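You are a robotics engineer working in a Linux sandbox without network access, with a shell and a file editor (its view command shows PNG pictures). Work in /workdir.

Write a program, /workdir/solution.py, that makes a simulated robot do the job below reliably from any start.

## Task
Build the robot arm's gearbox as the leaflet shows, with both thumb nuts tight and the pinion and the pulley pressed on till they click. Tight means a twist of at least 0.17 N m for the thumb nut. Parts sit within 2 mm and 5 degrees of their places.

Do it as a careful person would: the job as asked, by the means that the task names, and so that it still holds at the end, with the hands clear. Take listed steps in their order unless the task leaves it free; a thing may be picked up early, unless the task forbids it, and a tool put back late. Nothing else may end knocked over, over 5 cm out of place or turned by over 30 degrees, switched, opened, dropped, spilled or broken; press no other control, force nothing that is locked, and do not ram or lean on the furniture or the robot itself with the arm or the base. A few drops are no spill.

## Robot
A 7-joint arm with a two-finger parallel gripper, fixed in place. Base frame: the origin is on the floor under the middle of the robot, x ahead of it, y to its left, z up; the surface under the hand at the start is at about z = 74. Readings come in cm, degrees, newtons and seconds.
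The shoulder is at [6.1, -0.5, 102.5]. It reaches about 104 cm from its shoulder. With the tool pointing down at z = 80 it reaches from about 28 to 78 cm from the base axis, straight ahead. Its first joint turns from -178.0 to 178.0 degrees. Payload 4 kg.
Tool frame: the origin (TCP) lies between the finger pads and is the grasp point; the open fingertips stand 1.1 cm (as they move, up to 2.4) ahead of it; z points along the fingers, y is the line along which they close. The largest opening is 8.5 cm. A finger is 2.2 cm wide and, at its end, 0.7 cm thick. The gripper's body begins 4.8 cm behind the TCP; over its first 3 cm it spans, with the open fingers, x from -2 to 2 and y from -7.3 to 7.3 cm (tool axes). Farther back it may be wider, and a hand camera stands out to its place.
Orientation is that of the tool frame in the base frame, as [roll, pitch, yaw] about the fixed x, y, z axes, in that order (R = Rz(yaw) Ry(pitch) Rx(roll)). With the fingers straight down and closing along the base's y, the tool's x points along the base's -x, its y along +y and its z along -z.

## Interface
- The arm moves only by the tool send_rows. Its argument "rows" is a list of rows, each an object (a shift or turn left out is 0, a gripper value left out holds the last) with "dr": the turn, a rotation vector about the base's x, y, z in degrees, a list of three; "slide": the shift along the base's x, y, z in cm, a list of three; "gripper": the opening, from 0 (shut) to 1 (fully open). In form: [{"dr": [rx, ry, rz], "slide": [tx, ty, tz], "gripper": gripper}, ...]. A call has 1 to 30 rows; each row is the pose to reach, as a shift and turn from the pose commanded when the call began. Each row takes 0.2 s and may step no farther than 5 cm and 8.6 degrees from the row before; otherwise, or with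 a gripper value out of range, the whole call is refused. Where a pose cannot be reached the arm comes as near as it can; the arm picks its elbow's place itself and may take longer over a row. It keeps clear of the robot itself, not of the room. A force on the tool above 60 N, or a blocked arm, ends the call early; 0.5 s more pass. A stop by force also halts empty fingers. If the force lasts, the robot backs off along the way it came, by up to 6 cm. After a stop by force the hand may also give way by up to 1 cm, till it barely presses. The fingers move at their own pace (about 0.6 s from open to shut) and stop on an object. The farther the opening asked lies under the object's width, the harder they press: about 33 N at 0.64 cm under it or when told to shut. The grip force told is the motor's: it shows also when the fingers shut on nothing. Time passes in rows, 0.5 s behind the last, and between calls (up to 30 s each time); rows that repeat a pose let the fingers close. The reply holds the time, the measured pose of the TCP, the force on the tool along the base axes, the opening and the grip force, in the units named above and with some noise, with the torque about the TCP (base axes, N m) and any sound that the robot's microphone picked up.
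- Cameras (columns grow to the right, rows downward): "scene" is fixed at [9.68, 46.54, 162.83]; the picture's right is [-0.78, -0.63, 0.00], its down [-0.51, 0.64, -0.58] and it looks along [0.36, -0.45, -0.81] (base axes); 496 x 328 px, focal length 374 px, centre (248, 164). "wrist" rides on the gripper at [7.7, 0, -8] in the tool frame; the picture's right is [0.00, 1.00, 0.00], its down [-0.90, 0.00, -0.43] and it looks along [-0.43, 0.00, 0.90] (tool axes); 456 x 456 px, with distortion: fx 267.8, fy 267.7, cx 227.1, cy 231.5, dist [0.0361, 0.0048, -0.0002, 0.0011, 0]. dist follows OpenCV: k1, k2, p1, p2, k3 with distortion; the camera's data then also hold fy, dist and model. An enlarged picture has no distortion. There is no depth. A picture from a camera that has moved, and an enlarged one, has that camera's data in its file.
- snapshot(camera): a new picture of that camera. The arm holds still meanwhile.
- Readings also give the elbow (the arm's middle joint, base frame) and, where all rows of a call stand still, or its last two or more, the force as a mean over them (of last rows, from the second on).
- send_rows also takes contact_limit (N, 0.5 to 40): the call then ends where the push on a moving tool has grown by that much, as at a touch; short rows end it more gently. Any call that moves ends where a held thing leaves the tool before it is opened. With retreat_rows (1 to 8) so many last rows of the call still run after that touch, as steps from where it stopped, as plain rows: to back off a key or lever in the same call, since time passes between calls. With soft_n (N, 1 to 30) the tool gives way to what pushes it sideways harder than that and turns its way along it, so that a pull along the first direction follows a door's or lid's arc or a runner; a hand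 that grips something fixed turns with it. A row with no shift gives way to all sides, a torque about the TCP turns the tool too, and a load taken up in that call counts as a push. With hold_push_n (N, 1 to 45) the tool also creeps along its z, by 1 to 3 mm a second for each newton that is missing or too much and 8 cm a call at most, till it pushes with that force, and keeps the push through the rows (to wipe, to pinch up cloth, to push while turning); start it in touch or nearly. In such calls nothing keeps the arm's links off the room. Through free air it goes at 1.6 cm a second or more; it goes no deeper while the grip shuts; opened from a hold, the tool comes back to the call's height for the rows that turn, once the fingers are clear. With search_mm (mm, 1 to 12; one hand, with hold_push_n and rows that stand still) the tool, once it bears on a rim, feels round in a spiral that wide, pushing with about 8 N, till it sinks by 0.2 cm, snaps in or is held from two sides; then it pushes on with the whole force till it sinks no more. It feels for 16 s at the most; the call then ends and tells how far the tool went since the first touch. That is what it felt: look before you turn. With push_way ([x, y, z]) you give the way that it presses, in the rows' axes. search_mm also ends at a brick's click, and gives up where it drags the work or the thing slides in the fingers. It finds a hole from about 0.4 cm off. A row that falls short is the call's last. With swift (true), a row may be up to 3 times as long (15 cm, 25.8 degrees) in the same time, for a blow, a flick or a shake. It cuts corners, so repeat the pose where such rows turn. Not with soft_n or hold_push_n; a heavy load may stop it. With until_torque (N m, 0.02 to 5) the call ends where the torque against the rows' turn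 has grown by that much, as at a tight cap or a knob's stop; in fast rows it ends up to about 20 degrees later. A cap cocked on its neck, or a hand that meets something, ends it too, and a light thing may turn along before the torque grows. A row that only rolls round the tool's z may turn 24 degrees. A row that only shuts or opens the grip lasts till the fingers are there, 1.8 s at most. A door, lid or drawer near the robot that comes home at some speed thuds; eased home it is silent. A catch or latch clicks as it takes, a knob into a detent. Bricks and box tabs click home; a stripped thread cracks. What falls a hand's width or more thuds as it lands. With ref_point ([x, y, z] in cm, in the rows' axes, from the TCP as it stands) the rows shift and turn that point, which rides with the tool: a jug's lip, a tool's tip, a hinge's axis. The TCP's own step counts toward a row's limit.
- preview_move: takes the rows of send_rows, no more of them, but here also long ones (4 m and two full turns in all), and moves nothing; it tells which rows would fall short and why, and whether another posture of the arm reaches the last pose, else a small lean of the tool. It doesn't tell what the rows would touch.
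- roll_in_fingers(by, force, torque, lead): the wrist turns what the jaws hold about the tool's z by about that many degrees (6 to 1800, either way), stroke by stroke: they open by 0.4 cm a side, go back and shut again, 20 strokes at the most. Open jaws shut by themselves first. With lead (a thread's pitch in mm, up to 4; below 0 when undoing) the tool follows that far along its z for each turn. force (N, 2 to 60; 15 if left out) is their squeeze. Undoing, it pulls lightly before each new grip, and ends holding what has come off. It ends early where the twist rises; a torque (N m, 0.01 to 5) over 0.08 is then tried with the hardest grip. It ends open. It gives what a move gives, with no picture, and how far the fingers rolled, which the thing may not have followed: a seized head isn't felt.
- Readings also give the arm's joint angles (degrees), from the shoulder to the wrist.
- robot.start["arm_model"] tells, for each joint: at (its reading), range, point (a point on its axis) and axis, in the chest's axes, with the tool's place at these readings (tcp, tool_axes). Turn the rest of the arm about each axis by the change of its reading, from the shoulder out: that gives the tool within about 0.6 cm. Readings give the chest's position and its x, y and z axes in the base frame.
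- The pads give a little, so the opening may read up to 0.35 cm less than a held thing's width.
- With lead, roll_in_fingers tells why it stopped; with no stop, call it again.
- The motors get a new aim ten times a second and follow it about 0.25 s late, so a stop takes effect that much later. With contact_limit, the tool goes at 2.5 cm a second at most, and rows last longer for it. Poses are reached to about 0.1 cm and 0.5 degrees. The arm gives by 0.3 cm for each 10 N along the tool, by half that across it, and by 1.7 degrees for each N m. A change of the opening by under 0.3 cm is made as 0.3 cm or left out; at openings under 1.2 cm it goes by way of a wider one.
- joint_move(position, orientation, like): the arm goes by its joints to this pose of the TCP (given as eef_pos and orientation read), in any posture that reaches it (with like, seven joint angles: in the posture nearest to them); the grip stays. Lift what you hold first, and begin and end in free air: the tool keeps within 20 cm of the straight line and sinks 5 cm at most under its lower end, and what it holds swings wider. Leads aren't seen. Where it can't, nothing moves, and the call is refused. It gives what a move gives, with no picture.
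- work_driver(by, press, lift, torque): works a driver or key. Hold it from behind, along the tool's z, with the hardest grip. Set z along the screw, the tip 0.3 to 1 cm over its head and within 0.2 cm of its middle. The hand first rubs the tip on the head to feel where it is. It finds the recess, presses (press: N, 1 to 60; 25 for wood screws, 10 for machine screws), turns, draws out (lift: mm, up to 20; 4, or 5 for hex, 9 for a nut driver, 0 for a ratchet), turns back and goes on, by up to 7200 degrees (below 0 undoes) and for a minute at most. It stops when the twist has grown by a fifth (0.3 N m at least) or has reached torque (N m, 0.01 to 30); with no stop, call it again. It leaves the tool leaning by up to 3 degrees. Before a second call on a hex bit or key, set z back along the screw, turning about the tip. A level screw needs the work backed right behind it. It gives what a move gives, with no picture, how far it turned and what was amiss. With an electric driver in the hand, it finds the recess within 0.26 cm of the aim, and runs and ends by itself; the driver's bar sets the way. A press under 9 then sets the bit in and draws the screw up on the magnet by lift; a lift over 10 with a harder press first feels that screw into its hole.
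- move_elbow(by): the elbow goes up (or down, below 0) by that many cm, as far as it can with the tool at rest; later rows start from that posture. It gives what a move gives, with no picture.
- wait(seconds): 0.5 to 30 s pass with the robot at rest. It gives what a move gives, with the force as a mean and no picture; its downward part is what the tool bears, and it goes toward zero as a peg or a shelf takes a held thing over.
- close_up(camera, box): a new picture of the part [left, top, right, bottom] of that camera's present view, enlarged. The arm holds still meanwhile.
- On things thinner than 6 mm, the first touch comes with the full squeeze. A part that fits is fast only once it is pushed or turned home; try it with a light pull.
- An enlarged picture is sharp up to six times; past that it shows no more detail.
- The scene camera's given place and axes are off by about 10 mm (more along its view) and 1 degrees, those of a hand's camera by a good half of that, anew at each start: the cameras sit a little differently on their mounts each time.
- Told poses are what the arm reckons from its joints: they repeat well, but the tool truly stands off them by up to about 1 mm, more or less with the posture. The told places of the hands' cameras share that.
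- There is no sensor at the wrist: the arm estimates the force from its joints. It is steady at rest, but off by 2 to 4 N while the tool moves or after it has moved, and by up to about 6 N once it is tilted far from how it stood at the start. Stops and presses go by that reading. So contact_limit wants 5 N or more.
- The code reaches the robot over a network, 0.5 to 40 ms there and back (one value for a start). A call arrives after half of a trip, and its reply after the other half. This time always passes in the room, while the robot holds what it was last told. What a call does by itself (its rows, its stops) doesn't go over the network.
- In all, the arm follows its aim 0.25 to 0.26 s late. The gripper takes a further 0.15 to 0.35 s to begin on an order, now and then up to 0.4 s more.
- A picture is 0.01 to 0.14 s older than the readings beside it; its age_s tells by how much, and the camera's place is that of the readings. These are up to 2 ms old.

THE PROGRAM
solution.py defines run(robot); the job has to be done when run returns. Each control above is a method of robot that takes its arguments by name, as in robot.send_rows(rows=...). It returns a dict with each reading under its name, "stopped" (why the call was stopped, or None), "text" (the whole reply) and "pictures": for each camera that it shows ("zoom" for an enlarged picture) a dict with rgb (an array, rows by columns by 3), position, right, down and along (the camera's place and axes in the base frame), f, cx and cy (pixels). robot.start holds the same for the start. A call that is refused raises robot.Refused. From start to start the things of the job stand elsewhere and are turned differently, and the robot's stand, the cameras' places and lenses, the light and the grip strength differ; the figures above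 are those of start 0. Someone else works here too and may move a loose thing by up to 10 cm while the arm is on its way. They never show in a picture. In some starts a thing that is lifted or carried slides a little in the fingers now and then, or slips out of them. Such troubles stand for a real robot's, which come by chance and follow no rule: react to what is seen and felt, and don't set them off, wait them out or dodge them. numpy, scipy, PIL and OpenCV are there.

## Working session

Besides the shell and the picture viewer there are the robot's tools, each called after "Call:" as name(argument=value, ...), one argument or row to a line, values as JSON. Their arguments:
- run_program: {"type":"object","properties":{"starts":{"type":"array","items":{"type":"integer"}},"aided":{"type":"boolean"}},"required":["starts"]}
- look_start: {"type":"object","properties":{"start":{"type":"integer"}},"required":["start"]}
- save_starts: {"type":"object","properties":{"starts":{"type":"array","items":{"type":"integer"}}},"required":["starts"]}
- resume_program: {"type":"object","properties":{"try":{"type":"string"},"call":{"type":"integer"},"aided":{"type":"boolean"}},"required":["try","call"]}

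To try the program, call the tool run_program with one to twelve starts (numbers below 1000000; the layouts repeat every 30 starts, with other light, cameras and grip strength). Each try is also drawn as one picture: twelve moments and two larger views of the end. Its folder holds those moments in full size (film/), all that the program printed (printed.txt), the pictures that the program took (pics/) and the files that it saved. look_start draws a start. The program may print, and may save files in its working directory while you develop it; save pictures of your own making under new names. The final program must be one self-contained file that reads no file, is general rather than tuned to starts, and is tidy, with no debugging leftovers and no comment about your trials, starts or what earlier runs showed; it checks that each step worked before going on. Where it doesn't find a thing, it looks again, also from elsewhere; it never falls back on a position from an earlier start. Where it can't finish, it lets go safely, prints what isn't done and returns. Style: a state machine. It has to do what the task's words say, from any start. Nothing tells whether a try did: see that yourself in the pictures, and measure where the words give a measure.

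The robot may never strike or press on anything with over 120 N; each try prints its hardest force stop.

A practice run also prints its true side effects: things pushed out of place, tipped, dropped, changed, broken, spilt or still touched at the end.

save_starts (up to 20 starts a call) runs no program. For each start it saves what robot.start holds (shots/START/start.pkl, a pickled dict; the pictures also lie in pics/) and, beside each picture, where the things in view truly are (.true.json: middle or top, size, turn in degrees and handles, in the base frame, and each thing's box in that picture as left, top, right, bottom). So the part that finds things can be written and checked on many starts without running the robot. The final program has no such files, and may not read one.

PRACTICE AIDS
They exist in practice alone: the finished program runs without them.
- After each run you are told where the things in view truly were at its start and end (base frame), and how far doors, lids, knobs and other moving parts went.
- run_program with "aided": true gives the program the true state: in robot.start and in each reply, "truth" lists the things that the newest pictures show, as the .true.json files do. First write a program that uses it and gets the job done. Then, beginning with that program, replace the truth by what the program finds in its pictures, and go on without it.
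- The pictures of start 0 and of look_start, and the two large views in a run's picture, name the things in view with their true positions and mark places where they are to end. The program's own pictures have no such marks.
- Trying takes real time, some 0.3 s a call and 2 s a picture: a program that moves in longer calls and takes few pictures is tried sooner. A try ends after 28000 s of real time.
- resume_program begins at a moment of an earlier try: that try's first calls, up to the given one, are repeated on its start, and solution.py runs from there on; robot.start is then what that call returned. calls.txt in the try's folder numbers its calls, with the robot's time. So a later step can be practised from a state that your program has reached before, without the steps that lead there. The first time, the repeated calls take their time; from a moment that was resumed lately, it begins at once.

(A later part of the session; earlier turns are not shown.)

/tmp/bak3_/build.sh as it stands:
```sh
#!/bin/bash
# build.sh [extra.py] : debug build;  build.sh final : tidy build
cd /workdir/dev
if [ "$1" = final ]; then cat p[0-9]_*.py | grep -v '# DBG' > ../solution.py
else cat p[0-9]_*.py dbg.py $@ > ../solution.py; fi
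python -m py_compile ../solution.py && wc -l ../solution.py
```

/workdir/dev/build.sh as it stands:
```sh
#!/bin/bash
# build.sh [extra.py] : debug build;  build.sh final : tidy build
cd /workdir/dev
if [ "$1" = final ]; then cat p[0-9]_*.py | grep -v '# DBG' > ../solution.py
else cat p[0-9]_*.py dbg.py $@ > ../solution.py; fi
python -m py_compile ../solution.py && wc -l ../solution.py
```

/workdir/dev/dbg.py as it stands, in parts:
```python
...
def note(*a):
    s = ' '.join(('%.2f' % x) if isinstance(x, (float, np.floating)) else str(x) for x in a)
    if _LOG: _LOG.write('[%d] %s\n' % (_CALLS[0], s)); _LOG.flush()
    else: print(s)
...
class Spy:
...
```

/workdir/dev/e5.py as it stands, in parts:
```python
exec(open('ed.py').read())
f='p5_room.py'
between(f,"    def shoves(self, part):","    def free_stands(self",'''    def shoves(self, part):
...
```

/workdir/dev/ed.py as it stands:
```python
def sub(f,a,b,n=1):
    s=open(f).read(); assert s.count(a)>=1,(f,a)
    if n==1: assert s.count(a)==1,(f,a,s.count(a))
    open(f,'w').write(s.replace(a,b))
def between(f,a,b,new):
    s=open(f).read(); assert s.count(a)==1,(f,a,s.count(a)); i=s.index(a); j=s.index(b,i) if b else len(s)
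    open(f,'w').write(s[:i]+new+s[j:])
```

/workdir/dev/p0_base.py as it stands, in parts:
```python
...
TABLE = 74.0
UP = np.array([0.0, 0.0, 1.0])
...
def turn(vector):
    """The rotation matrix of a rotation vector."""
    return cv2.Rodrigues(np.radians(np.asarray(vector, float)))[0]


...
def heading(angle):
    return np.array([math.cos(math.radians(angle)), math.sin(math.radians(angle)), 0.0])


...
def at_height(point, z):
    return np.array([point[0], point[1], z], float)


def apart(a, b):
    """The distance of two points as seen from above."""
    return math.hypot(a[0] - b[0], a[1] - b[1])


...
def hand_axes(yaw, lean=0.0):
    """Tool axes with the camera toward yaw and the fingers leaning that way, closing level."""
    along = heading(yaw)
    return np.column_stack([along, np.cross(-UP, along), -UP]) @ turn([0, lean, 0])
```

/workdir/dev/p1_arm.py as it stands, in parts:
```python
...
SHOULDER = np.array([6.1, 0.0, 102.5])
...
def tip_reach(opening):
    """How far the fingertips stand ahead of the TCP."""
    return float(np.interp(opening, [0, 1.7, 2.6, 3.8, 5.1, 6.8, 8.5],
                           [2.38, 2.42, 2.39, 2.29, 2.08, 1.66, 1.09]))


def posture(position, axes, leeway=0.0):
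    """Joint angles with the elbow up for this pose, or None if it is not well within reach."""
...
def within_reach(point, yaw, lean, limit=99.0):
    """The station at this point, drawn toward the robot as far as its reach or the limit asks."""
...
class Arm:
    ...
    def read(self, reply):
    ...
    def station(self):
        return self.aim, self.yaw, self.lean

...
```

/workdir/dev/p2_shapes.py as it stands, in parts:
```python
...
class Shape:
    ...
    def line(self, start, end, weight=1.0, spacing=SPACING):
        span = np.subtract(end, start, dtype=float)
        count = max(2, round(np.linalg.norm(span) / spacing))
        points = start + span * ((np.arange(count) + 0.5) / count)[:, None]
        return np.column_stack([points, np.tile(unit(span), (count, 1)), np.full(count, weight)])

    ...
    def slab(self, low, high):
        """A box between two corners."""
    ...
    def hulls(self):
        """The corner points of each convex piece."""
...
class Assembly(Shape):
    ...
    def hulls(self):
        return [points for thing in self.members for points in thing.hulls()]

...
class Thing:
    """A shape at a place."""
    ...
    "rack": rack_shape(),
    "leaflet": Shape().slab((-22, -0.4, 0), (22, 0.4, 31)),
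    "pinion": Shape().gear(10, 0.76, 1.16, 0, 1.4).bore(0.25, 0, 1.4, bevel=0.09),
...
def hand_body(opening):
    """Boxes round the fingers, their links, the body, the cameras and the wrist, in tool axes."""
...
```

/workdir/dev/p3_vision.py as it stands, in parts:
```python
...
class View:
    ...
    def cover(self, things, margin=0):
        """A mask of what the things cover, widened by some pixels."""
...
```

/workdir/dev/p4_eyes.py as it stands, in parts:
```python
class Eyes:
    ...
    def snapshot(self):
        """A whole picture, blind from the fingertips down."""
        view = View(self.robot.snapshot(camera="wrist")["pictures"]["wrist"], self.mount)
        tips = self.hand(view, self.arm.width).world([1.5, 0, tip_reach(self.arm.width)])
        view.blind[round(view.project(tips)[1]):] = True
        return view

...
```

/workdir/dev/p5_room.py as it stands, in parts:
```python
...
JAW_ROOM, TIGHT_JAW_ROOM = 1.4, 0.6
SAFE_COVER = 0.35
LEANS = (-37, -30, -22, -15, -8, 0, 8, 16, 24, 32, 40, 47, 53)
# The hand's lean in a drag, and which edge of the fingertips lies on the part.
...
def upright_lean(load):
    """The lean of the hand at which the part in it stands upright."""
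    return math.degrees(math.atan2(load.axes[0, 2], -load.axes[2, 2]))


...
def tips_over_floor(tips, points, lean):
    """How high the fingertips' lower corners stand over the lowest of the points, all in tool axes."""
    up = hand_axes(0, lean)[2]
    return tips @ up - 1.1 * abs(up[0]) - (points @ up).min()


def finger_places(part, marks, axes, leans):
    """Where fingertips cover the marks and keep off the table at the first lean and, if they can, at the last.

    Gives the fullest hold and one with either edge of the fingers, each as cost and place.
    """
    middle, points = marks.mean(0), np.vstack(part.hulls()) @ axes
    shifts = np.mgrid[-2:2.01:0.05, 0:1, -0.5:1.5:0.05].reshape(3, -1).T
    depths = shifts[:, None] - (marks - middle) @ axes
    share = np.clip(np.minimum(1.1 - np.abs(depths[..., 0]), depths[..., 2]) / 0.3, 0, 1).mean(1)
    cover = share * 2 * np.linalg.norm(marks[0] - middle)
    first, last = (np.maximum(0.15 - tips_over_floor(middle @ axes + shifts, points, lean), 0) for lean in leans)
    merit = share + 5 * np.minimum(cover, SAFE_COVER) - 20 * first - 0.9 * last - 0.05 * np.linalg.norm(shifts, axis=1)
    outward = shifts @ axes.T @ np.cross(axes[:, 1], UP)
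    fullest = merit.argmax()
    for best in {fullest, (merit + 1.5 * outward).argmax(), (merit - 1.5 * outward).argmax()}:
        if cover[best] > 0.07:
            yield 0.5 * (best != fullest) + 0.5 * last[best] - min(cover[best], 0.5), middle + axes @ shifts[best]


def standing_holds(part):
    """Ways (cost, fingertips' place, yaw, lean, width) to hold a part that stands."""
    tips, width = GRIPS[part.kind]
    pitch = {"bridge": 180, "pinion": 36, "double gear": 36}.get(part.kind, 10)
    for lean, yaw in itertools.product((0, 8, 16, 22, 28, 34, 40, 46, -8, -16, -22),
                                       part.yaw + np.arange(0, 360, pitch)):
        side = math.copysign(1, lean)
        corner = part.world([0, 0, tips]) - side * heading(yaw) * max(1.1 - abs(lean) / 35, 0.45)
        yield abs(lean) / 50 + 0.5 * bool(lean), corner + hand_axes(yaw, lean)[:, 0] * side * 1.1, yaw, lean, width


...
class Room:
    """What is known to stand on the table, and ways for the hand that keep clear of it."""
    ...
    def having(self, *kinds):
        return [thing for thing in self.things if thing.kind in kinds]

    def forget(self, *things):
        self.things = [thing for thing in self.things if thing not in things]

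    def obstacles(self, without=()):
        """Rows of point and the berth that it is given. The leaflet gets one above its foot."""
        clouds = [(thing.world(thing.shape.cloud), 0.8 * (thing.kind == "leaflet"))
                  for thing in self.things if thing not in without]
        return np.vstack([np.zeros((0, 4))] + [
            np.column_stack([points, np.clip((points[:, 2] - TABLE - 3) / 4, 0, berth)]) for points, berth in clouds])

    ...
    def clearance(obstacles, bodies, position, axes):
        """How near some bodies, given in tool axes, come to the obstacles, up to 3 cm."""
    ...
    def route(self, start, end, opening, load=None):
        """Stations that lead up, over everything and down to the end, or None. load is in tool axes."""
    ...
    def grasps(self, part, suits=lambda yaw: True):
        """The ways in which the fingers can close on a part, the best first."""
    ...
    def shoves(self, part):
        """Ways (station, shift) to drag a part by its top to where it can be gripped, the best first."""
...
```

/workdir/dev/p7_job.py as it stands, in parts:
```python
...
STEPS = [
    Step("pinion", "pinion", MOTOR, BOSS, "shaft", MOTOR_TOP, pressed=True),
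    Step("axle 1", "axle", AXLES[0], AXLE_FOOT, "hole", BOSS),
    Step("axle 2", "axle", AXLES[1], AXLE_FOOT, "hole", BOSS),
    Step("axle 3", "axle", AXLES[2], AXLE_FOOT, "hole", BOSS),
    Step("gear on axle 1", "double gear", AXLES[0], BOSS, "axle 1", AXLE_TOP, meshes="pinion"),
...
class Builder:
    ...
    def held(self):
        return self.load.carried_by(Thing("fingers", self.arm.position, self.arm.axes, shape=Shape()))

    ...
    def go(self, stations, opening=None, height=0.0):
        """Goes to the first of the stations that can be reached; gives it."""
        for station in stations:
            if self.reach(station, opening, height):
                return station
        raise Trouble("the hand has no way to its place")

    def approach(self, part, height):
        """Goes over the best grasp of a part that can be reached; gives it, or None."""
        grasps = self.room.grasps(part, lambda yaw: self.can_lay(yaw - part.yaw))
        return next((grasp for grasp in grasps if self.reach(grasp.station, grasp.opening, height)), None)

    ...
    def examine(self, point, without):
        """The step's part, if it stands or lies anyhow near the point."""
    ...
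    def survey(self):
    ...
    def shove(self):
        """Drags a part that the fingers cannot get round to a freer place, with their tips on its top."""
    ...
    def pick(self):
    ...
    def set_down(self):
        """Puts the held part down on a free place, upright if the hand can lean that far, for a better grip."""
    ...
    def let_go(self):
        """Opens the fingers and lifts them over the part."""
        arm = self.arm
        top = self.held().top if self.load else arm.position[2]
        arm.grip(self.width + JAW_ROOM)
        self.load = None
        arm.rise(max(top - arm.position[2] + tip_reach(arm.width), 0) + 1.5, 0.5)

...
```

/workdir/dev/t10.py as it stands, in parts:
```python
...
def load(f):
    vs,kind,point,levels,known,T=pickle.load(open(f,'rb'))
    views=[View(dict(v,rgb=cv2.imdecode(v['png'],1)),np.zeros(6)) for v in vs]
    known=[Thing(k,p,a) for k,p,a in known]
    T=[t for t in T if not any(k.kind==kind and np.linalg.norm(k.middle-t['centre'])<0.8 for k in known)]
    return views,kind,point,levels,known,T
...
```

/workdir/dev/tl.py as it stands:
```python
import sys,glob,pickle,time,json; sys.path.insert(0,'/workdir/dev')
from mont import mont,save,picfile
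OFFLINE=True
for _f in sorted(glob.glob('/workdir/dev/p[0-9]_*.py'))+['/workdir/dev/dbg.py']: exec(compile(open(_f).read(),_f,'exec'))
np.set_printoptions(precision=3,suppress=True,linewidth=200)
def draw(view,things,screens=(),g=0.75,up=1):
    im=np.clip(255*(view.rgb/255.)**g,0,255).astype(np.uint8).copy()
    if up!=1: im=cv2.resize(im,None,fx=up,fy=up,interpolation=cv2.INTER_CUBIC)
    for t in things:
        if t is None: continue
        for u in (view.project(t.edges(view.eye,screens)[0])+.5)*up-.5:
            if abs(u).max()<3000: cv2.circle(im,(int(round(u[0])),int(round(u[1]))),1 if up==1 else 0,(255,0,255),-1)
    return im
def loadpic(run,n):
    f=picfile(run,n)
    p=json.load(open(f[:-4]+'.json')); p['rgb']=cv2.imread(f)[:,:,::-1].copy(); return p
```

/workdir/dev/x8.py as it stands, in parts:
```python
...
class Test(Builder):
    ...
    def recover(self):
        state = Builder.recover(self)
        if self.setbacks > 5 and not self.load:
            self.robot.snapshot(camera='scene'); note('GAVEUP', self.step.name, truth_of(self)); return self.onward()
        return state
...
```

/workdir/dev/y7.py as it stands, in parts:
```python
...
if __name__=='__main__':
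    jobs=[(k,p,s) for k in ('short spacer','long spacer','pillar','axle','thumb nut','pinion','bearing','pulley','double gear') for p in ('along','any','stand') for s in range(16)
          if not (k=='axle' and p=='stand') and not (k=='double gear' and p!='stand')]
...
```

```bash
cd /workdir/runs; sed -n '/^\[92\] TROUBLE/,/^\[130\]/p' 039_start9/log.txt | cut -c1-260 | head -30; echo; sed -n '/^\[93\] TROUBLE/,/^\[136\]/p' 039_start12/log.txt | cut -c1-260; grep -A1 -E "^\[1(09|1[0-4])\]" 039_start12/replies.txt | cut -c1-330; ls 039_start9/s1[01]*exam* 039_start12/s1[0-3]*exam* 039_start12/s7[6-9]*exam*
```

```text
[92] TROUBLE sabotage None T [([37.3, -9.5, 74.6], 0), ([77.2, 17.4, 74.7], 90)]
[92] -- recover spacer on axle 2
[94] -- search spacer on axle 2
[97] identify [79.15 57.03 75.  ] [('pillar', 0.17), ('bearing', 0.12)]
[98] identify [76.67 17.51 75.  ] [('short spacer', 0.23), ('bearing', 0.17)]
[103] ELBOW [  2.3  70.1 -47.7  22.1  34.3  87.6  55. ]
[104]       [  4.9  67.6 -26.5  22.5  14.   85.8  59.2] [0.02 0.02 0.02] None
[105] fallen short spacer [76.76 17.51 75.  ] [(0, np.float64(-0.0), 0.35), (90, np.float64(-0.1), 0.53), (91, np.float64(-0.1), 0.64)]
[105] exam [77.26 17.39 74.61] 89.29 0.64 T [([37.3, -9.5, 74.6], 0), ([77.2, 17.4, 74.7], 90)]
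[105] -- fetch spacer on axle 2
[105] -- pick spacer on axle 2
[105] -- shove spacer on axle 2
[105] TROUBLE the fingers could not get round the short spacer None T [([37.3, -9.5, 74.6], 0), ([77.2, 17.4, 74.7], 90)]
[105] -- recover spacer on axle 2
[105] -- search spacer on axle 2
[108] identify [76.64 17.41 75.  ] [('short spacer', 0.21), ('bearing', 0.18)]
[114] fallen short spacer [76.74 17.41 75.  ] [(0, np.float64(-0.0), 0.35), (90, np.float64(0.1), 0.72), (91, np.float64(0.2), 0.68)]
[114] exam [77.27 17.38 74.83] 89.88 0.72 T [([37.3, -9.5, 74.6], 0), ([77.2, 17.4, 74.7], 90)]
[114] -- fetch spacer on axle 2
[114] -- pick spacer on axle 2
[114] -- shove spacer on axle 2
[114] TROUBLE the fingers could not get round the short spacer None T [([37.3, -9.5, 74.6], 0), ([77.2, 17.4, 74.7], 90)]
[114] -- recover spacer on axle 2
[114] -- search spacer on axle 2
[117] identify [76.64 17.4  75.  ] [('short spacer', 0.26), ('bearing', 0.17)]
[123] fallen short spacer [76.75 17.35 75.  ] [(0, np.float64(-0.0), 0.34), (90, np.float64(0.1), 0.79), (91, np.float64(0.1), 0.7)]
[123] exam [77.26 17.38 74.78] 89.73 0.79 T [([37.3, -9.5, 74.6], 0), ([77.2, 17.4, 74.7], 90)]
[123] -- fetch spacer on axle 2
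[123] -- pick spacer on axle 2
[123] -- shove spacer on axle 2

[93] TROUBLE sabotage None T [([42.3, -20.1, 74.6], 0), ([81.3, -6.0, 74.7], 90)]
[93] -- recover spacer on axle 2
[95] -- search spacer on axle 2
[98] identify [80.84 -5.99 75.  ] [('short spacer', 0.27), ('bearing', 0.16)]
[99] identify [58.22 11.78 75.  ] [('thumb nut', 0.14), ('bearing', 0.11)]
[104] ELBOW [  5.9  66.6  41.4  25.9 -32.4  82.3 -24.1]
[105]       [  4.9  66.2  36.1  25.7 -27.5  81.7 -25.2] [ 0.02  0.01 -0.04] None
[106] fallen short spacer [80.88 -5.98 75.  ] [(0, np.float64(-0.0), 0.41), (90, np.float64(-0.0), 0.85), (90, np.float64(-0.1), 0.75)]
[106] exam [81.23 -5.96 74.65] 89.93 0.85 T [([42.3, -20.1, 74.6], 0), ([81.3, -6.0, 74.7], 90)]
[106] -- fetch spacer on axle 2
[106] -- pick spacer on axle 2
[106] -- shove spacer on axle 2
[108] ELBOW [ 36.1  72.7  58.2  74.  -31.4  24.9 -40.9]
[109]       [ 19.7  61.9  19.8  72.8  47.2  28.8 -97.3] [ 0.04 -0.04  0.02] None
[109] shove [80.56 -5.3  77.8 ] -44.54 46 [-2.5  0.   0. ]
[114] TROUBLE the fingers could not get round the short spacer None T [([42.3, -20.1, 74.6], 0), ([81.7, -6.0, 74.7], 90)]
[114] -- recover spacer on axle 2
[116] -- search spacer on axle 2
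[117] ELBOW [-27.   35.1 -47.1  60.   29.9  78.6 -17.4]
[118]       [-16.4  30.3 -22.6  60.4  13.5  75.2  -8.1] [ 0.05  0.06 -0.01] None
[120] identify [80.91 -6.05 75.  ] [('short spacer', 0.29), ('bearing', 0.16)]
[126] fallen short spacer [81.02 -6.07 75.  ] [(0, np.float64(0.0), 0.37), (90, np.float64(-0.1), 0.8), (90, np.float64(-0.1), 0.7)]
[126] exam [81.6  -5.98 74.59] 89.82 0.80 T [([42.3, -20.1, 74.6], 0), ([81.7, -6.0, 74.7], 90)]
[126] -- fetch spacer on axle 2
[126] -- pick spacer on axle 2
[126] -- shove spacer on axle 2
[126] TROUBLE the fingers could not get round the short spacer None T [([42.3, -20.1, 74.6], 0), ([81.7, -6.0, 74.7], 90)]
[126] -- recover spacer on axle 2
[126] -- search spacer on axle 2
[127] ELBOW [-20.2  31.4 -30.2  60.2  17.8  76.  -10.6]
[128]       [-15.   29.9 -19.4  60.3  11.1  75.1  -6.6] [ 0.03 -0.05  0.03] None
[130] identify [80.95 -6.12 75.  ] [('short spacer', 0.31), ('bearing', 0.16)]
[136] fallen short spacer [81.02 -6.07 75.  ] [(0, np.float64(-0.0), 0.38), (90, np.float64(0.0), 0.93), (90, np.float64(0.0), 0.81)]
[109] move_elbow {'by': 30}
    clock: 170.4 | eef_pos: [80.58, -5.33, 79.81] | orientation: [179.8, -46.0, -44.5] | force: [1.2, -0.8, 0.6] | moment: [-0.13, -0.04, 0.18] | width: 0.0 | finger_force: 34.8 | joint angles: [19.7, 61.9, 19.8, 72.8, 47.2, 28.8, -97.3] | out of reach, approached as far as the arm can: row 1
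[110] send_rows {'rows': (4, {'slide': [0.01, -0.01, -1.39], 'dr': [0.01, -0.01, 0.01]}), 'contact_limit': 10}
    clock: 171.8 | eef_pos: [80.57, -5.34, 78.36] | orientation: [179.7, -46.0, -44.4] | force: [1.8, -1.0, 0.3] | moment: [-0.16, 0.1, 0.2] | width: 0.0 | finger_force: 34.7 | joint angles: [20.2, 63.5, 20.7, 72.7, 47.2, 27.7, -98.5] | joints allow a turn about the tool's z of: [150.0, -280.0]
[111] send_rows {'rows': (8, {'slide': [0.0, 0.0, -1.1], 'dr': [0.0, 0.0, 0.0]}), 'contact_limit': 6}
    clock: 174.3 | eef_pos: [80.61, -5.32, 77.76] | orientation: [-180.0, -46.2, -44.7] | force: [1.7, -0.1, 0.9] | moment: [-0.27, 0.05, 0.23] | width: 0.0 | finger_force: 34.2 | joint angles: [20.7, 64.3, 21.7, 72.8, 47.3, 26.8, -99.7] | joints allow a turn about the tool's z of: [150.0, -290.0] | stopped in row 8: the force o
[112] send_rows {'rows': (1, {'slide': [0.0, 0.0, -0.2], 'dr': [0.0, 0.0, 0.0]})}
    clock: 175.0 | eef_pos: [80.61, -5.32, 77.76] | orientation: [-180.0, -46.3, -44.7] | force: [0.6, 0.0, 3.0] | moment: [-0.28, 0.07, 0.22] | width: 0.0 | finger_force: 33.9 | joint angles: [20.8, 64.4, 21.8, 72.8, 47.3, 26.8, -99.8] | joints allow a turn about the tool's z of: [150.0, -290.0]
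[113] send_rows {'rows': (9, {'slide': [-2.5, 0.0, 0.0], 'dr': [0.0, 0.0, 0.0]}), 'contact_limit': 12}
    clock: 177.3 | eef_pos: [78.09, -5.27, 77.59] | orientation: [-179.9, -46.0, -44.7] | force: [1.7, -0.2, 0.2] | moment: [-0.29, -0.06, 0.18] | width: 0.0 | finger_force: 35.2 | joint angles: [23.7, 62.7, 25.1, 79.3, 48.4, 22.8, -103.6] | joints allow a turn about the tool's z of: [160.0, -290.0]
[114] send_rows {'rows': (3, {'slide': [0.0, 0.0, 2.5], 'dr': [0.0, 0.0, 0.0]})}
    clock: 178.4 | eef_pos: [77.97, -5.32, 80.02] | orientation: [-179.9, -45.9, -44.7] | force: [1.7, -0.7, 0.7] | moment: [0.06, 0.02, 0.12] | width: 0.0 | finger_force: 35.3 | joint angles: [23.0, 59.8, 23.8, 79.7, 47.8, 24.7, -100.8] | joints allow a turn about the tool's z of: [160.0, -290.0]
039_start12/s1049_exam.jpg
039_start12/s106_exam.jpg
039_start12/s126_exam.jpg
039_start12/s136_exam.jpg
039_start12/s770_exam.jpg
039_start12/s791_exam.jpg
039_start9/s105_exam.jpg
039_start9/s114_exam.jpg
```

```bash
cd /workdir/dev; cat > x9.py <<'EOF'

# ---- experiment: ways to grip a lying short spacer
_holds = toppled_holds
WANT = [None]
def toppled_holds(part):
    for hold in _holds(part):
        if WANT[0] is None or (hold[3] == WANT[0] and abs(hold[4] - 1.4) < 0.01): yield hold
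OPTIONS = [(53, .35, 0), (53, .35, 1.2), (53, .6, 0), (-15, .6, 0), (32, .6, 0), (-22, .6, 0)]
class Test(Builder):
    @property
    def step(self): return STEPS[5]
    def where(self, near):
        T = [t for t in self.robot.snapshot(camera='wrist')['truth'] if t['name'] == 'short spacer']
        T = T if T and min(apart(t['centre'], near) for t in T) < 3 else T + [t for t in self.robot.snapshot(camera='scene')['truth'] if t['name'] == 'short spacer']
        T = [t for t in T if not any(apart(t['centre'], o.position) < 1.5 for o in self.room.having('short spacer'))]
        return min(T, key=lambda t: apart(t['centre'], near)) if T else None
    def topple(self):
        arm, room, rng = self.arm, self.room, self.rng
        points, others = np.vstack(self.load.hulls()), room.obstacles()
        best = []
        for _ in range(300):
            around, out = rng.uniform(-35, 45), rng.uniform(44, 58)
            place = at_height(SHOULDER + out * heading(around), TABLE)
            yaw, lean = around + rng.choice([-90, 90]) + rng.uniform(-15, 15), 53
            axes = hand_axes(yaw, lean)
            position = place + UP * max(0.15 - tips_over_floor(tip_reach(1.4) * UP, points, lean), 0) - at_height(axes @ self.load.middle, (points @ axes[2]).min())
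            if place[0] > 45 and posture(position, axes) is not None: best.append((np.hypot(*(others[:, :2] - place[:2]).T).min(), (position, yaw, lean)))
        position, yaw, lean = self.go([s for _, s in sorted(best, key=lambda b: -b[0])[:20]], height=2.0)
        arm.line(position, hand_axes(yaw, lean), step=0.3, contact_limit=8)
        spot = self.held().middle; self.let_go(); self.robot.wait(seconds=2)
        return spot
    def run(self):
        global SAFE_COVER
        self.survey(); arm, room = self.arm, self.room
        self.rng = np.random.default_rng(int(abs(self.robot.start['eef_pos'][0]) * 100))
        part = min(room.having('short spacer'), key=lambda t: apart(t.position, [55, 0])); room.forget(part); spot = part.middle
        grip, trial = arm.grip, int(self.rng.integers(6))
        for loop in range(LOOPS):
            try:
                t = self.where(spot)
                if not t or t['centre'][2] < 74:
                    if not room.having('short spacer'): note('LOST'); break
                    part = room.having('short spacer')[0]; room.forget(part); spot = part.middle; continue
                spot = np.array(t['centre'], float); WANT[0] = None; arm.grip = grip; self.setbacks = 0
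                if t['tilt'] < 10 or t['tilt'] > 170:
                    self.part = Thing('short spacer', at_height(spot, TABLE)); room.things.append(self.part)
                    if self.pick() == self.shove: self.shove()
                    if abs(upright_lean(self.load)) > 10: self.set_down(); new = room.having('short spacer')[-1]; room.forget(new); spot = new.middle
                    else: spot = self.topple()
                    continue
                self.part = self.examine(spot, None)
                if not self.part: note('UNSEEN'); continue
                option = OPTIONS[trial % 6]; WANT[0], SAFE_COVER = option[:2]
                if not room.grasps(self.part) or not self.approach(self.part, 2.1): WANT[0], option = None, 'free'
                else: trial += 1; arm.grip = lambda o, g=option[2]: grip(o or g)
                room.things.append(self.part)
                try:
                    if self.pick() == self.shove: self.shove()
                except Trouble as e:
                    arm.grip = grip; t = self.where(spot); note('RESULT', option, 'MISS', e, t and round(apart(t['centre'], spot), 1)); raise
                arm.grip = grip; count = len(room.things); self.set_down()
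                if len(room.things) > count: spot = room.things.pop().middle
                else: spot = self.missed_at
                self.robot.wait(seconds=1); t = self.where(spot)
                note('RESULT', option, 'held', t and (t['tilt'], round(apart(t['centre'], spot), 1)))
            except Trouble as e:
                note('TROUBLE', e); room.forget(self.part); arm.grip = grip
                if self.load is not None:
                    spot = self.held().middle; arm.grip(3); self.load = None
                self.recover()
def run(robot):
    try: Test(Spy(robot)).run()
    except Exception: note(traceback.format_exc()); print('CRASH')
LOOPS = 44
EOF
./build.sh x9.py
```

```text
2282 ../solution.py
```

Call:
run_program(
  starts=[2,27,0,5],
  aided=true,
)

```text
start 2: the program ran to its end; ended at 503 s after 307 calls; force stops 0; side effects: none; picture: runs/040_start2/film.png
truly, at the start (base frame, cm): gearbox frame middle [43.4, 35.0, 80.0], turned 172.0 degrees; steel axle middle [48.4, 15.4, 77.3], turned -79.0 degrees; steel axle middle [49.3, 11.1, 77.3], turned -79.0 degrees; steel axle middle [50.2, 6.8, 77.3], turned -79.0 degrees; double gear middle [73.1, 38.5, 75.1], turned 7.0 degrees; double gear middle [51.9, 54.3, 75.1], turned -137.0 degrees; output gear middle [45.9, 24.1, 76.0], turned 59.0 degrees; short spacer middle [37.0, 25.0, 74.6], turned 87.0 degrees; long spacer middle [30.7, 11.3, 75.2], turned 55.0 degrees; pillar middle [63.3, 20.7, 75.8], turned -13.0 degrees; pillar middle [59.6, 27.6, 75.8], turned 85.0 degrees; gearbox bridge middle [65.3, 35.8, 74.5], turned -89.0 degrees; ball bearing middle [41.2, 49.7, 74.5], turned -25.0 degrees; motor pinion middle [55.8, 63.3, 74.7], turned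 25.0 degrees; thumb nut middle [63.3, 4.8, 74.7], turned -57.0 degrees; thumb nut middle [58.8, 5.8, 74.7], turned 64.0 degrees
truly, at the end (base frame, cm):

start 27: the program ran to its end; ended at 766 s after 443 calls; force stops 0; side effects: none; picture: runs/040_start27/film.png
truly, at the start (base frame, cm): gearbox frame middle [57.5, 3.0, 80.0], turned -90.0 degrees; steel axle middle [52.6, -13.5, 77.3], turned -89.0 degrees; steel axle middle [52.7, -17.9, 77.3], turned -89.0 degrees; steel axle middle [52.7, -22.3, 77.3], turned -89.0 degrees; double gear middle [46.5, 7.6, 75.1], turned -99.0 degrees; double gear middle [53.7, 30.5, 75.1], turned -91.0 degrees; output gear middle [82.5, 29.3, 76.0], turned 153.0 degrees; short spacer middle [67.3, -13.2, 74.6], turned 55.0 degrees; short spacer middle [64.1, -24.0, 74.6], turned 40.0 degrees; long spacer middle [47.8, -2.6, 75.2], turned -166.0 degrees; pillar middle [72.5, -22.9, 75.8], turned -107.0 degrees; pillar middle [68.6, -1.8, 75.8], turned -14.0 degrees; gearbox bridge middle [75.1, -2.5, 74.5], turned 87.0 degrees; ball bearing middle [71.5, 19.1, 74.5], turned 35.0 degrees; motor pinion middle [40.4, 13.8, 74.7], turned 80.0 degrees; thumb nut middle [59.3, -26.7, 74.7], turned 31.0 degrees
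truly, at the end (base frame, cm):

start 0: the program ran to its end; ended at 153 s after 109 calls; force stops 0; side effects: none; picture: runs/040_start0/film.png
truly, at the start (base frame, cm): gearbox frame middle [52.5, 3.0, 80.0], turned -90.0 degrees; steel axle middle [58.2, -18.2, 77.3], turned -86.0 degrees; steel axle middle [58.5, -22.6, 77.3], turned -86.0 degrees; steel axle middle [58.8, -27.0, 77.3], turned -86.0 degrees; double gear middle [41.6, 31.2, 75.1], turned -6.0 degrees; double gear middle [47.5, 20.3, 75.1], turned -110.0 degrees; output gear middle [51.6, 34.3, 76.0], turned 19.0 degrees; short spacer middle [67.8, -25.0, 74.6], turned -79.0 degrees; short spacer middle [47.9, -19.4, 74.6], turned 36.0 degrees; long spacer middle [40.4, -4.3, 75.2], turned 29.0 degrees; pillar middle [71.6, -16.4, 75.8], turned 15.0 degrees; pillar middle [52.8, -15.6, 75.8], turned 137.0 degrees; gearbox bridge middle [68.3, -0.6, 74.5], turned -84.0 degrees; ball bearing middle [50.9, 42.2, 74.5], turned 138.0 degrees; motor pinion middle [69.8, 29.9, 74.7], turned 38.0 degrees; thumb nut middle [56.2, 22.4, 74.7], turned -113.0 degrees
truly, at the end (base frame, cm): 
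truly, parts that move: motor shaft turns from 0 (shut) to 360 (open) degrees: 0 at the start, 0 to 0 on the way, 0 at the end

start 5: the program ran to its end; ended at 698 s after 418 calls; force stops 0; side effects: none; picture: runs/040_start5/film.png
truly, at the start (base frame, cm): gearbox frame middle [48.0, 20.6, 80.0], turned 159.0 degrees; steel axle middle [54.2, 1.2, 77.3], turned -83.0 degrees; steel axle middle [54.7, -3.2, 77.3], turned -83.0 degrees; steel axle middle [55.2, -7.6, 77.3], turned -83.0 degrees; double gear middle [41.4, 34.4, 75.1], turned 20.0 degrees; double gear middle [63.3, 41.1, 75.1], turned -81.0 degrees; output gear middle [42.7, 57.0, 76.0], turned 149.0 degrees; short spacer middle [49.3, 32.3, 74.6], turned -152.0 degrees; short spacer middle [62.6, -19.8, 74.6], turned -86.0 degrees; long spacer middle [45.6, -8.3, 75.2], turned 22.0 degrees; pillar middle [69.3, 33.6, 75.8], turned -178.0 degrees; pillar middle [70.0, 1.4, 75.8], turned -172.0 degrees; gearbox bridge middle [71.9, 15.0, 74.5], turned -92.0 degrees; ball bearing middle [60.1, 55.9, 74.5], turned 36.0 degrees; motor pinion middle [53.6, 37.0, 74.7], turned -64.0 degrees; thumb nut middle [64.9, 5.2, 74.7], turned 91.0 degrees
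truly, at the end (base frame, cm):
```

```bash
cd /workdir/runs; grep -h -E "RESULT" 040_start*/log.txt | sed 's/^\[[0-9]*\] RESULT //; s/np.float64//g' | sort | cut -c1-110 | uniq -c; grep -c -E "LOST|UNSEEN" 040_start*/log.txt; grep -h -A12 Traceback 040_start*/log.txt | head -30
```

```text
      1 (-15, 0.6, 0) held (0, 0.1)
      3 (-15, 0.6, 0) held (0, 0.2)
      1 (-15, 0.6, 0) held None
      1 (-22, 0.6, 0) held (0, 0.3)
      1 (-22, 0.6, 0) held (180, 0.2)
      1 (-22, 0.6, 0) held None
      1 (32, 0.6, 0) held (0, 0.1)
      1 (32, 0.6, 0) held (0, 0.2)
      1 (32, 0.6, 0) held (0, 0.3)
      1 (32, 0.6, 0) held None
      1 (53, 0.35, 0) held (0, 0.0)
      1 (53, 0.35, 0) held (180, 0.0)
      1 (53, 0.35, 0) held (180, 0.1)
      2 (53, 0.35, 1.2) held (0, 0.1)
      1 (53, 0.35, 1.2) held (0, 0.2)
      1 (53, 0.35, 1.2) held (180, 0.1)
      1 (53, 0.6, 0) held (0, 0.2)
      1 (53, 0.6, 0) held (0, 0.3)
      2 (53, 0.6, 0) held (0, 0.4)
      1 (53, 0.6, 0) held None
      1 free held (0, 0.1)
      1 free held (90, 1.3)
040_start0/log.txt:1
040_start2/log.txt:1
040_start27/log.txt:1
040_start5/log.txt:1
```

```bash
cd /workdir/dev; python - <<'EOF'
from ed import *
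f='p5_room.py'
between(f,'    merit = share + 5 *','def standing_holds(','''    merit = share - 20 * first - 0.9 * last - 0.05 * np.linalg.norm(shifts, axis=1)
    outward = shifts @ axes.T @ np.cross(axes[:, 1], UP)
    for side, wanted in ((0, FULL_COVER), (1, EDGE_COVER), (-1, EDGE_COVER)):
        best = np.argmax(merit + 5 * np.minimum(cover, wanted) + 1.5 * side * outward)
        if cover[best] > 0.07:
            yield 0.5 * (abs(side) + last[best]) - min(cover[best], 0.8), middle + axes @ shifts[best]


''')
sub(f,"SAFE_COVER = 0.35\n","FULL_COVER, EDGE_COVER = 0.6, 0.35\n")
EOF
grep -h -E "STOCK|\] (bridge|rack|frame) " ../runs/039_start12/log.txt ../runs/039_start9/log.txt | cut -c1-900
cat > y8.py <<'EOF'
exec(open('/workdir/dev/tl.py').read())
for (fx,fy,yaw,tilt),bridge,c,b in (((81.54,9.46,-88.41,30.36),(69.1,18,0),(81.23,-5.96,74.65),-4),((81.54,9.46,-88.41,30.36),(69.1,18,0),(81.6,-5.98,74.6),-4),((81.54,9.46,-88.41,30.36),(69.1,18,0),(80.5,25.3,74.7),-7),((77.51,13.13,-91.08,30.87),(64.2,14.5,-92),(77.26,17.39,74.7),134)):
    room=Room(); room.things=[Thing('leaflet',[fx,fy,74],turn(UP*yaw)@turn([-tilt,0,0])),Thing('bridge',[*bridge[:2],74],turn(UP*bridge[2]))]
    ax=turn(UP*b)@turn([0,90,0]); part=Thing('short spacer',np.array(c)-0.6*ax[:,2],ax)
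    print('case',c)
    for cost,tips,yaw,lean,width in toppled_holds(part):
        axes=hand_axes(yaw,lean); position=tips-axes[:,2]*tip_reach(width)
        if posture(position,axes) is None: continue
        g=min(room.clearance(room.obstacles(),[hand_body(width+0.6)],position+k*UP,axes) for k in (0,1.5,3))
        if g>-0.01: print('  %.2f'%cost,tips,round(yaw),lean,width,round(g,2),posture(position+3.5*UP,axes) is not None)
    G=room.grasps(part); print(len(G),[bool(room.route((np.array([60,0,105.]),0,10),within_reach(g.station[0]+2.1*UP,*g.station[1:]),g.opening)) for g in G]); print(room.shoves(part)[:3])
EOF
timeout 400 python y8.py
```

```text
[15] frame (array([54.72,  5.05, 74.54]), 176.0666690202416, np.float64(0.7243072689968574))
[33] bridge template 0.81 0.36
[33] bridge [69.06 17.97 74.  ] 0.50 0.77
[33] rack template 0.64 0.24
[33] rack [ 50.31 -15.32  74.  ] 104.02 0.58
[65] STOCK [('leaflet', [81.5, 9.5]), ('frame', [55.0, 5.2]), ('bridge', [69.1, 18.0]), ('rack', [50.3, -15.3]), ('axle', [51.4, -19.6]), ('axle', [50.3, -15.3]), ('axle', [49.2, -11.0]), ('pillar', [70.8, -3.4]), ('thumb nut', [58.2, -32.4]), ('thumb nut', [63.9, -18.4]), ('short spacer', [64.2, -13.4]), ('long spacer', [64.7, -3.5]), ('double gear', [49.3, 15.4]), ('short spacer', [42.2, -20.1]), ('pulley', [61.6, 26.2]), ('pinion', [55.2, 23.3]), ('double gear', [49.0, 37.0]), ('unknown', [59.6, 70.4]), ('bearing', [76.5, 32.8]), ('unknown', [83.6, 52.6]), ('unknown', [61.6, 64.8]), ('unknown', [57.0, 56.8]), ('output gear', [72.9, 6.5]), ('pillar', [64.8, -23.4]), ('unknown', [77.2, -52.4])]
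[16] frame (array([52.39, 12.82, 74.3 ]), -89.60969934358498, np.float64(0.6381554302007322))
[34] bridge template 0.72 0.32
[34] bridge [64.35 14.59 74.  ] -91.85 0.74
[34] rack template 0.64 0.23
[34] rack [ 49.05 -10.46  74.  ] 86.28 0.59
[64] STOCK [('leaflet', [77.5, 13.1]), ('frame', [52.6, 13.1]), ('bridge', [64.4, 14.6]), ('rack', [49.0, -10.5]), ('axle', [48.8, -14.9]), ('axle', [49.0, -10.5]), ('axle', [49.3, -6.1]), ('pillar', [66.2, -1.1]), ('long spacer', [60.7, -0.1]), ('short spacer', [44.7, 4.8]), ('short spacer', [37.4, -9.5]), ('double gear', [39.4, 11.2]), ('thumb nut', [60.3, 34.3]), ('double gear', [51.4, 32.6]), ('pinion', [47.9, 41.4]), ('unknown', [54.3, 76.0]), ('unknown', [79.3, 58.4]), ('output gear', [63.6, 46.2]), ('bearing', [66.7, 39.0]), ('pulley', [66.8, 30.0]), ('unknown', [52.1, 62.0]), ('pillar', [73.5, 6.8]), ('thumb nut', [78.0, -11.8]), ('unknown', [75.4, -47.7])]
case (81.23, -5.96, 74.65)
  1.52 [81.762 -5.997 74.559] -4 24 1.4 0.0 True
  2.45 [81.159 -5.955 74.564] -4 24 1.4 0.08 True
  0.46 [81.563 -5.983 74.682] -4 32 1.4 0.0 True
  1.11 [81.315 -5.966 74.703] -4 32 1.4 0.02 True
  1.34 [82.324 -6.037 74.687] -4 32 1.4 0.0 True
0 []
[((array([80.554, -5.295, 77.795]), np.float64(-44.53572751463287), 46), array([-2.5,  0. ,  0. ])), ((array([80.554, -5.295, 77.795]), np.float64(-44.53572751463287), 46), array([-2.165,  1.25 ,  0.   ])), ((array([80.554, -5.295, 77.795]), np.float64(-44.53572751463287), 46), array([-2.165, -1.25 ,  0.   ]))]
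case (81.6, -5.98, 74.6)
  2.45 [81.529 -5.975 74.514] -4 24 1.4 0.0 True
  0.46 [81.933 -6.003 74.632] -4 32 1.4 0.0 True
  1.11 [81.685 -5.986 74.653] -4 32 1.4 0.0 True
0 []
[]
case (80.5, 25.3, 74.7)
  2.45 [80.43  25.309 74.614] -7 24 1.4 0.0 True
  0.46 [80.831 25.259 74.732] -7 32 1.4 0.0 True
  1.11 [80.584 25.29  74.753] -7 32 1.4 0.0 True
  0.46 [81.008 25.238 74.868] -7 40 1.4 0.0 True
  1.02 [80.69  25.277 74.861] -7 40 1.4 0.0 True
  0.43 [80.976 25.242 74.811] 173 -37 1.4 0.0 True
  1.03 [80.659 25.281 74.82 ] 173 -37 1.4 0.0 True
  0.40 [80.9   25.251 74.702] 173 -30 1.4 0.0 True
  1.06 [80.5 25.3 74.7] 173 -30 1.4 0.0 True
  0.40 [80.556 25.293 74.561] 173 -22 1.4 0.0 True
  1.12 [81.358 25.195 74.564] 173 -22 1.4 0.0 True
  0.22 [80.312 25.323 74.442] 173 -15 1.4 0.0 True
  1.05 [81.082 25.229 74.443] 173 -15 1.4 0.0 True
0 []
[((array([79.616, 25.643, 77.845]), np.float64(-21.219205601704783), 46), array([-2.5,  0. ,  0. ])), ((array([79.616, 25.643, 77.845]), np.float64(-21.219205601704783), 46), array([-4.5,  0. ,  0. ])), ((array([79.57 , 25.484, 77.845]), np.float64(-11.219205601704783), 46), array([-2.165,  1.25 ,  0.   ]))]
case (77.26, 17.39, 74.7)
  2.39 [77.325 17.452 74.83 ] 224 -37 1.2 0.0 True
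  2.38 [77.131 17.265 74.712] 224 -30 1.2 0.0 True
  2.41 [77.347 17.474 74.867] 44 40 1.2 0.0 True
0 []
[]
```

```bash
cd /workdir/dev; python - <<'EOF'
from ed import *
sub('p2_shapes.py','slab((-22, -0.4, 0), (22, 0.4, 31))','slab((-22, -0.2, 0), (22, 0.4, 31))')
sub('p5_room.py','0.8 * (thing.kind == "leaflet")','float(thing.kind == "leaflet")')
EOF
timeout 200 python y8.py | cut -c1-200; sed -i 's/range(16)/range(10)/' y7.py; OMP_NUM_THREADS=1 timeout 370 python y7.py .
```

```text
case (81.23, -5.96, 74.65)
  1.52 [81.762 -5.997 74.559] -4 24 1.4 0.0 True
  2.45 [81.159 -5.955 74.564] -4 24 1.4 0.24 True
  0.46 [81.563 -5.983 74.682] -4 32 1.4 0.0 True
  1.11 [81.315 -5.966 74.703] -4 32 1.4 0.13 True
  1.34 [82.324 -6.037 74.687] -4 32 1.4 0.0 True
2 [True, True]
[((array([80.867, -5.603, 77.922]), np.float64(-44.53572751463287), 36), array([-2.5,  0. ,  0. ])), ((array([80.867, -5.603, 77.922]), np.float64(-44.53572751463287), 36), array([-2.165,  1.25 ,  0. 
case (81.6, -5.98, 74.6)
  2.45 [81.529 -5.975 74.514] -4 24 1.4 0.0 True
  0.46 [81.933 -6.003 74.632] -4 32 1.4 0.0 True
  1.11 [81.685 -5.986 74.653] -4 32 1.4 0.0 True
0 []
[((array([80.828, -6.53 , 77.745]), np.float64(35.47132510033002), 46), array([-2.5,  0. ,  0. ])), ((array([80.828, -6.53 , 77.745]), np.float64(35.47132510033002), 46), array([-2.165,  1.25 ,  0.   
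case (80.5, 25.3, 74.7)
  2.45 [80.43  25.309 74.614] -7 24 1.4 0.08 True
  0.46 [80.831 25.259 74.732] -7 32 1.4 0.0 True
  1.11 [80.584 25.29  74.753] -7 32 1.4 0.0 True
  1.34 [81.589 25.166 74.737] -7 32 1.4 0.0 True
  0.46 [81.008 25.238 74.868] -7 40 1.4 0.0 True
  1.02 [80.69  25.277 74.861] -7 40 1.4 0.15 True
  1.22 [81.535 25.173 74.857] -7 40 1.4 0.0 True
  0.43 [80.976 25.242 74.811] 173 -37 1.4 0.0 True
  1.03 [80.659 25.281 74.82 ] 173 -37 1.4 0.09 True
  0.40 [80.9   25.251 74.702] 173 -30 1.4 0.0 True
  1.06 [80.5 25.3 74.7] 173 -30 1.4 0.0 True
  0.40 [80.556 25.293 74.561] 173 -22 1.4 0.0 True
  1.12 [81.358 25.195 74.564] 173 -22 1.4 0.0 True
  0.22 [80.312 25.323 74.442] 173 -15 1.4 0.0 True
  1.05 [81.082 25.229 74.443] 173 -15 1.4 0.0 True
1 [True]
[((array([80.117, 25.635, 77.972]), np.float64(-41.219205601704786), 36), array([-2.5,  0. ,  0. ])), ((array([80.117, 25.635, 77.972]), np.float64(-41.219205601704786), 36), array([-4.5,  0. ,  0. ])
case (77.26, 17.39, 74.7)
  1.03 [77.371 17.275 74.82 ] 134 -37 1.4 0.0 True
  1.06 [77.26 17.39 74.7 ] 134 -30 1.4 0.0 True
  2.45 [77.211 17.441 74.614] 314 24 1.4 0.0 True
  1.11 [77.319 17.329 74.753] 314 32 1.4 0.0 True
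  1.02 [77.393 17.252 74.861] 314 40 1.4 0.0 True
  0.44 [77.671 16.964 74.968] 314 47 1.4 0.0 True
  0.99 [77.377 17.269 74.954] 314 47 1.4 0.0 True
  0.36 [77.65  16.987 75.029] 314 53 1.4 0.0 True
  0.94 [77.399 17.246 75.05 ] 314 53 1.4 0.0 True
  2.39 [77.325 17.452 74.83 ] 224 -37 1.2 0.0 True
  2.38 [77.131 17.265 74.712] 224 -30 1.2 0.0 True
  2.29 [76.946 17.087 74.578] 224 -22 1.2 0.0 True
  2.31 [77.015 17.154 74.603] 44 24 1.2 0.0 True
  2.36 [77.241 17.372 74.742] 44 32 1.2 0.0 True
  1.80 [77.577 17.696 74.874] 44 40 1.2 -0.01 True
  2.41 [77.347 17.474 74.867] 44 40 1.2 0.0 True
0 []
[((array([76.41 , 17.81 , 77.845]), np.float64(-26.267277340211777), 46), array([-3.897,  2.25 ,  0.   ])), ((array([76.41 , 17.81 , 77.845]), np.float64(-26.267277340211777), 46), array([-2.5,  0. , 
('short spacer', 'along') gggggggggg
('short spacer', 'any') ggssggsgsg
('short spacer', 'stand') ggggggsggg
('long spacer', 'along') gggggggggg
('long spacer', 'any') ggsggggggg
('long spacer', 'stand') gggggggggg
('pillar', 'along') gggggggggg
('pillar', 'any') gggggggggg
('pillar', 'stand') gggggggggg
('axle', 'along') --s-gg---g
('axle', 'any') -sgsgggggg
('thumb nut', 'along') gggggggggg
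('thumb nut', 'any') gggggggggg
('thumb nut', 'stand') gggggggggg
('pinion', 'along') gggggggggg
('pinion', 'any') gggggggggg
('pinion', 'stand') ggggggsggg
('bearing', 'along') gggggggggg
('bearing', 'any') gggggggggg
('bearing', 'stand') gggggggggg
('pulley', 'along') gggggggggg
('pulley', 'any') gggggggggg
('pulley', 'stand') gggggggggg
('double gear', 'stand') gggggggggg
none 7 of 240 max time 21.53432297706604
```

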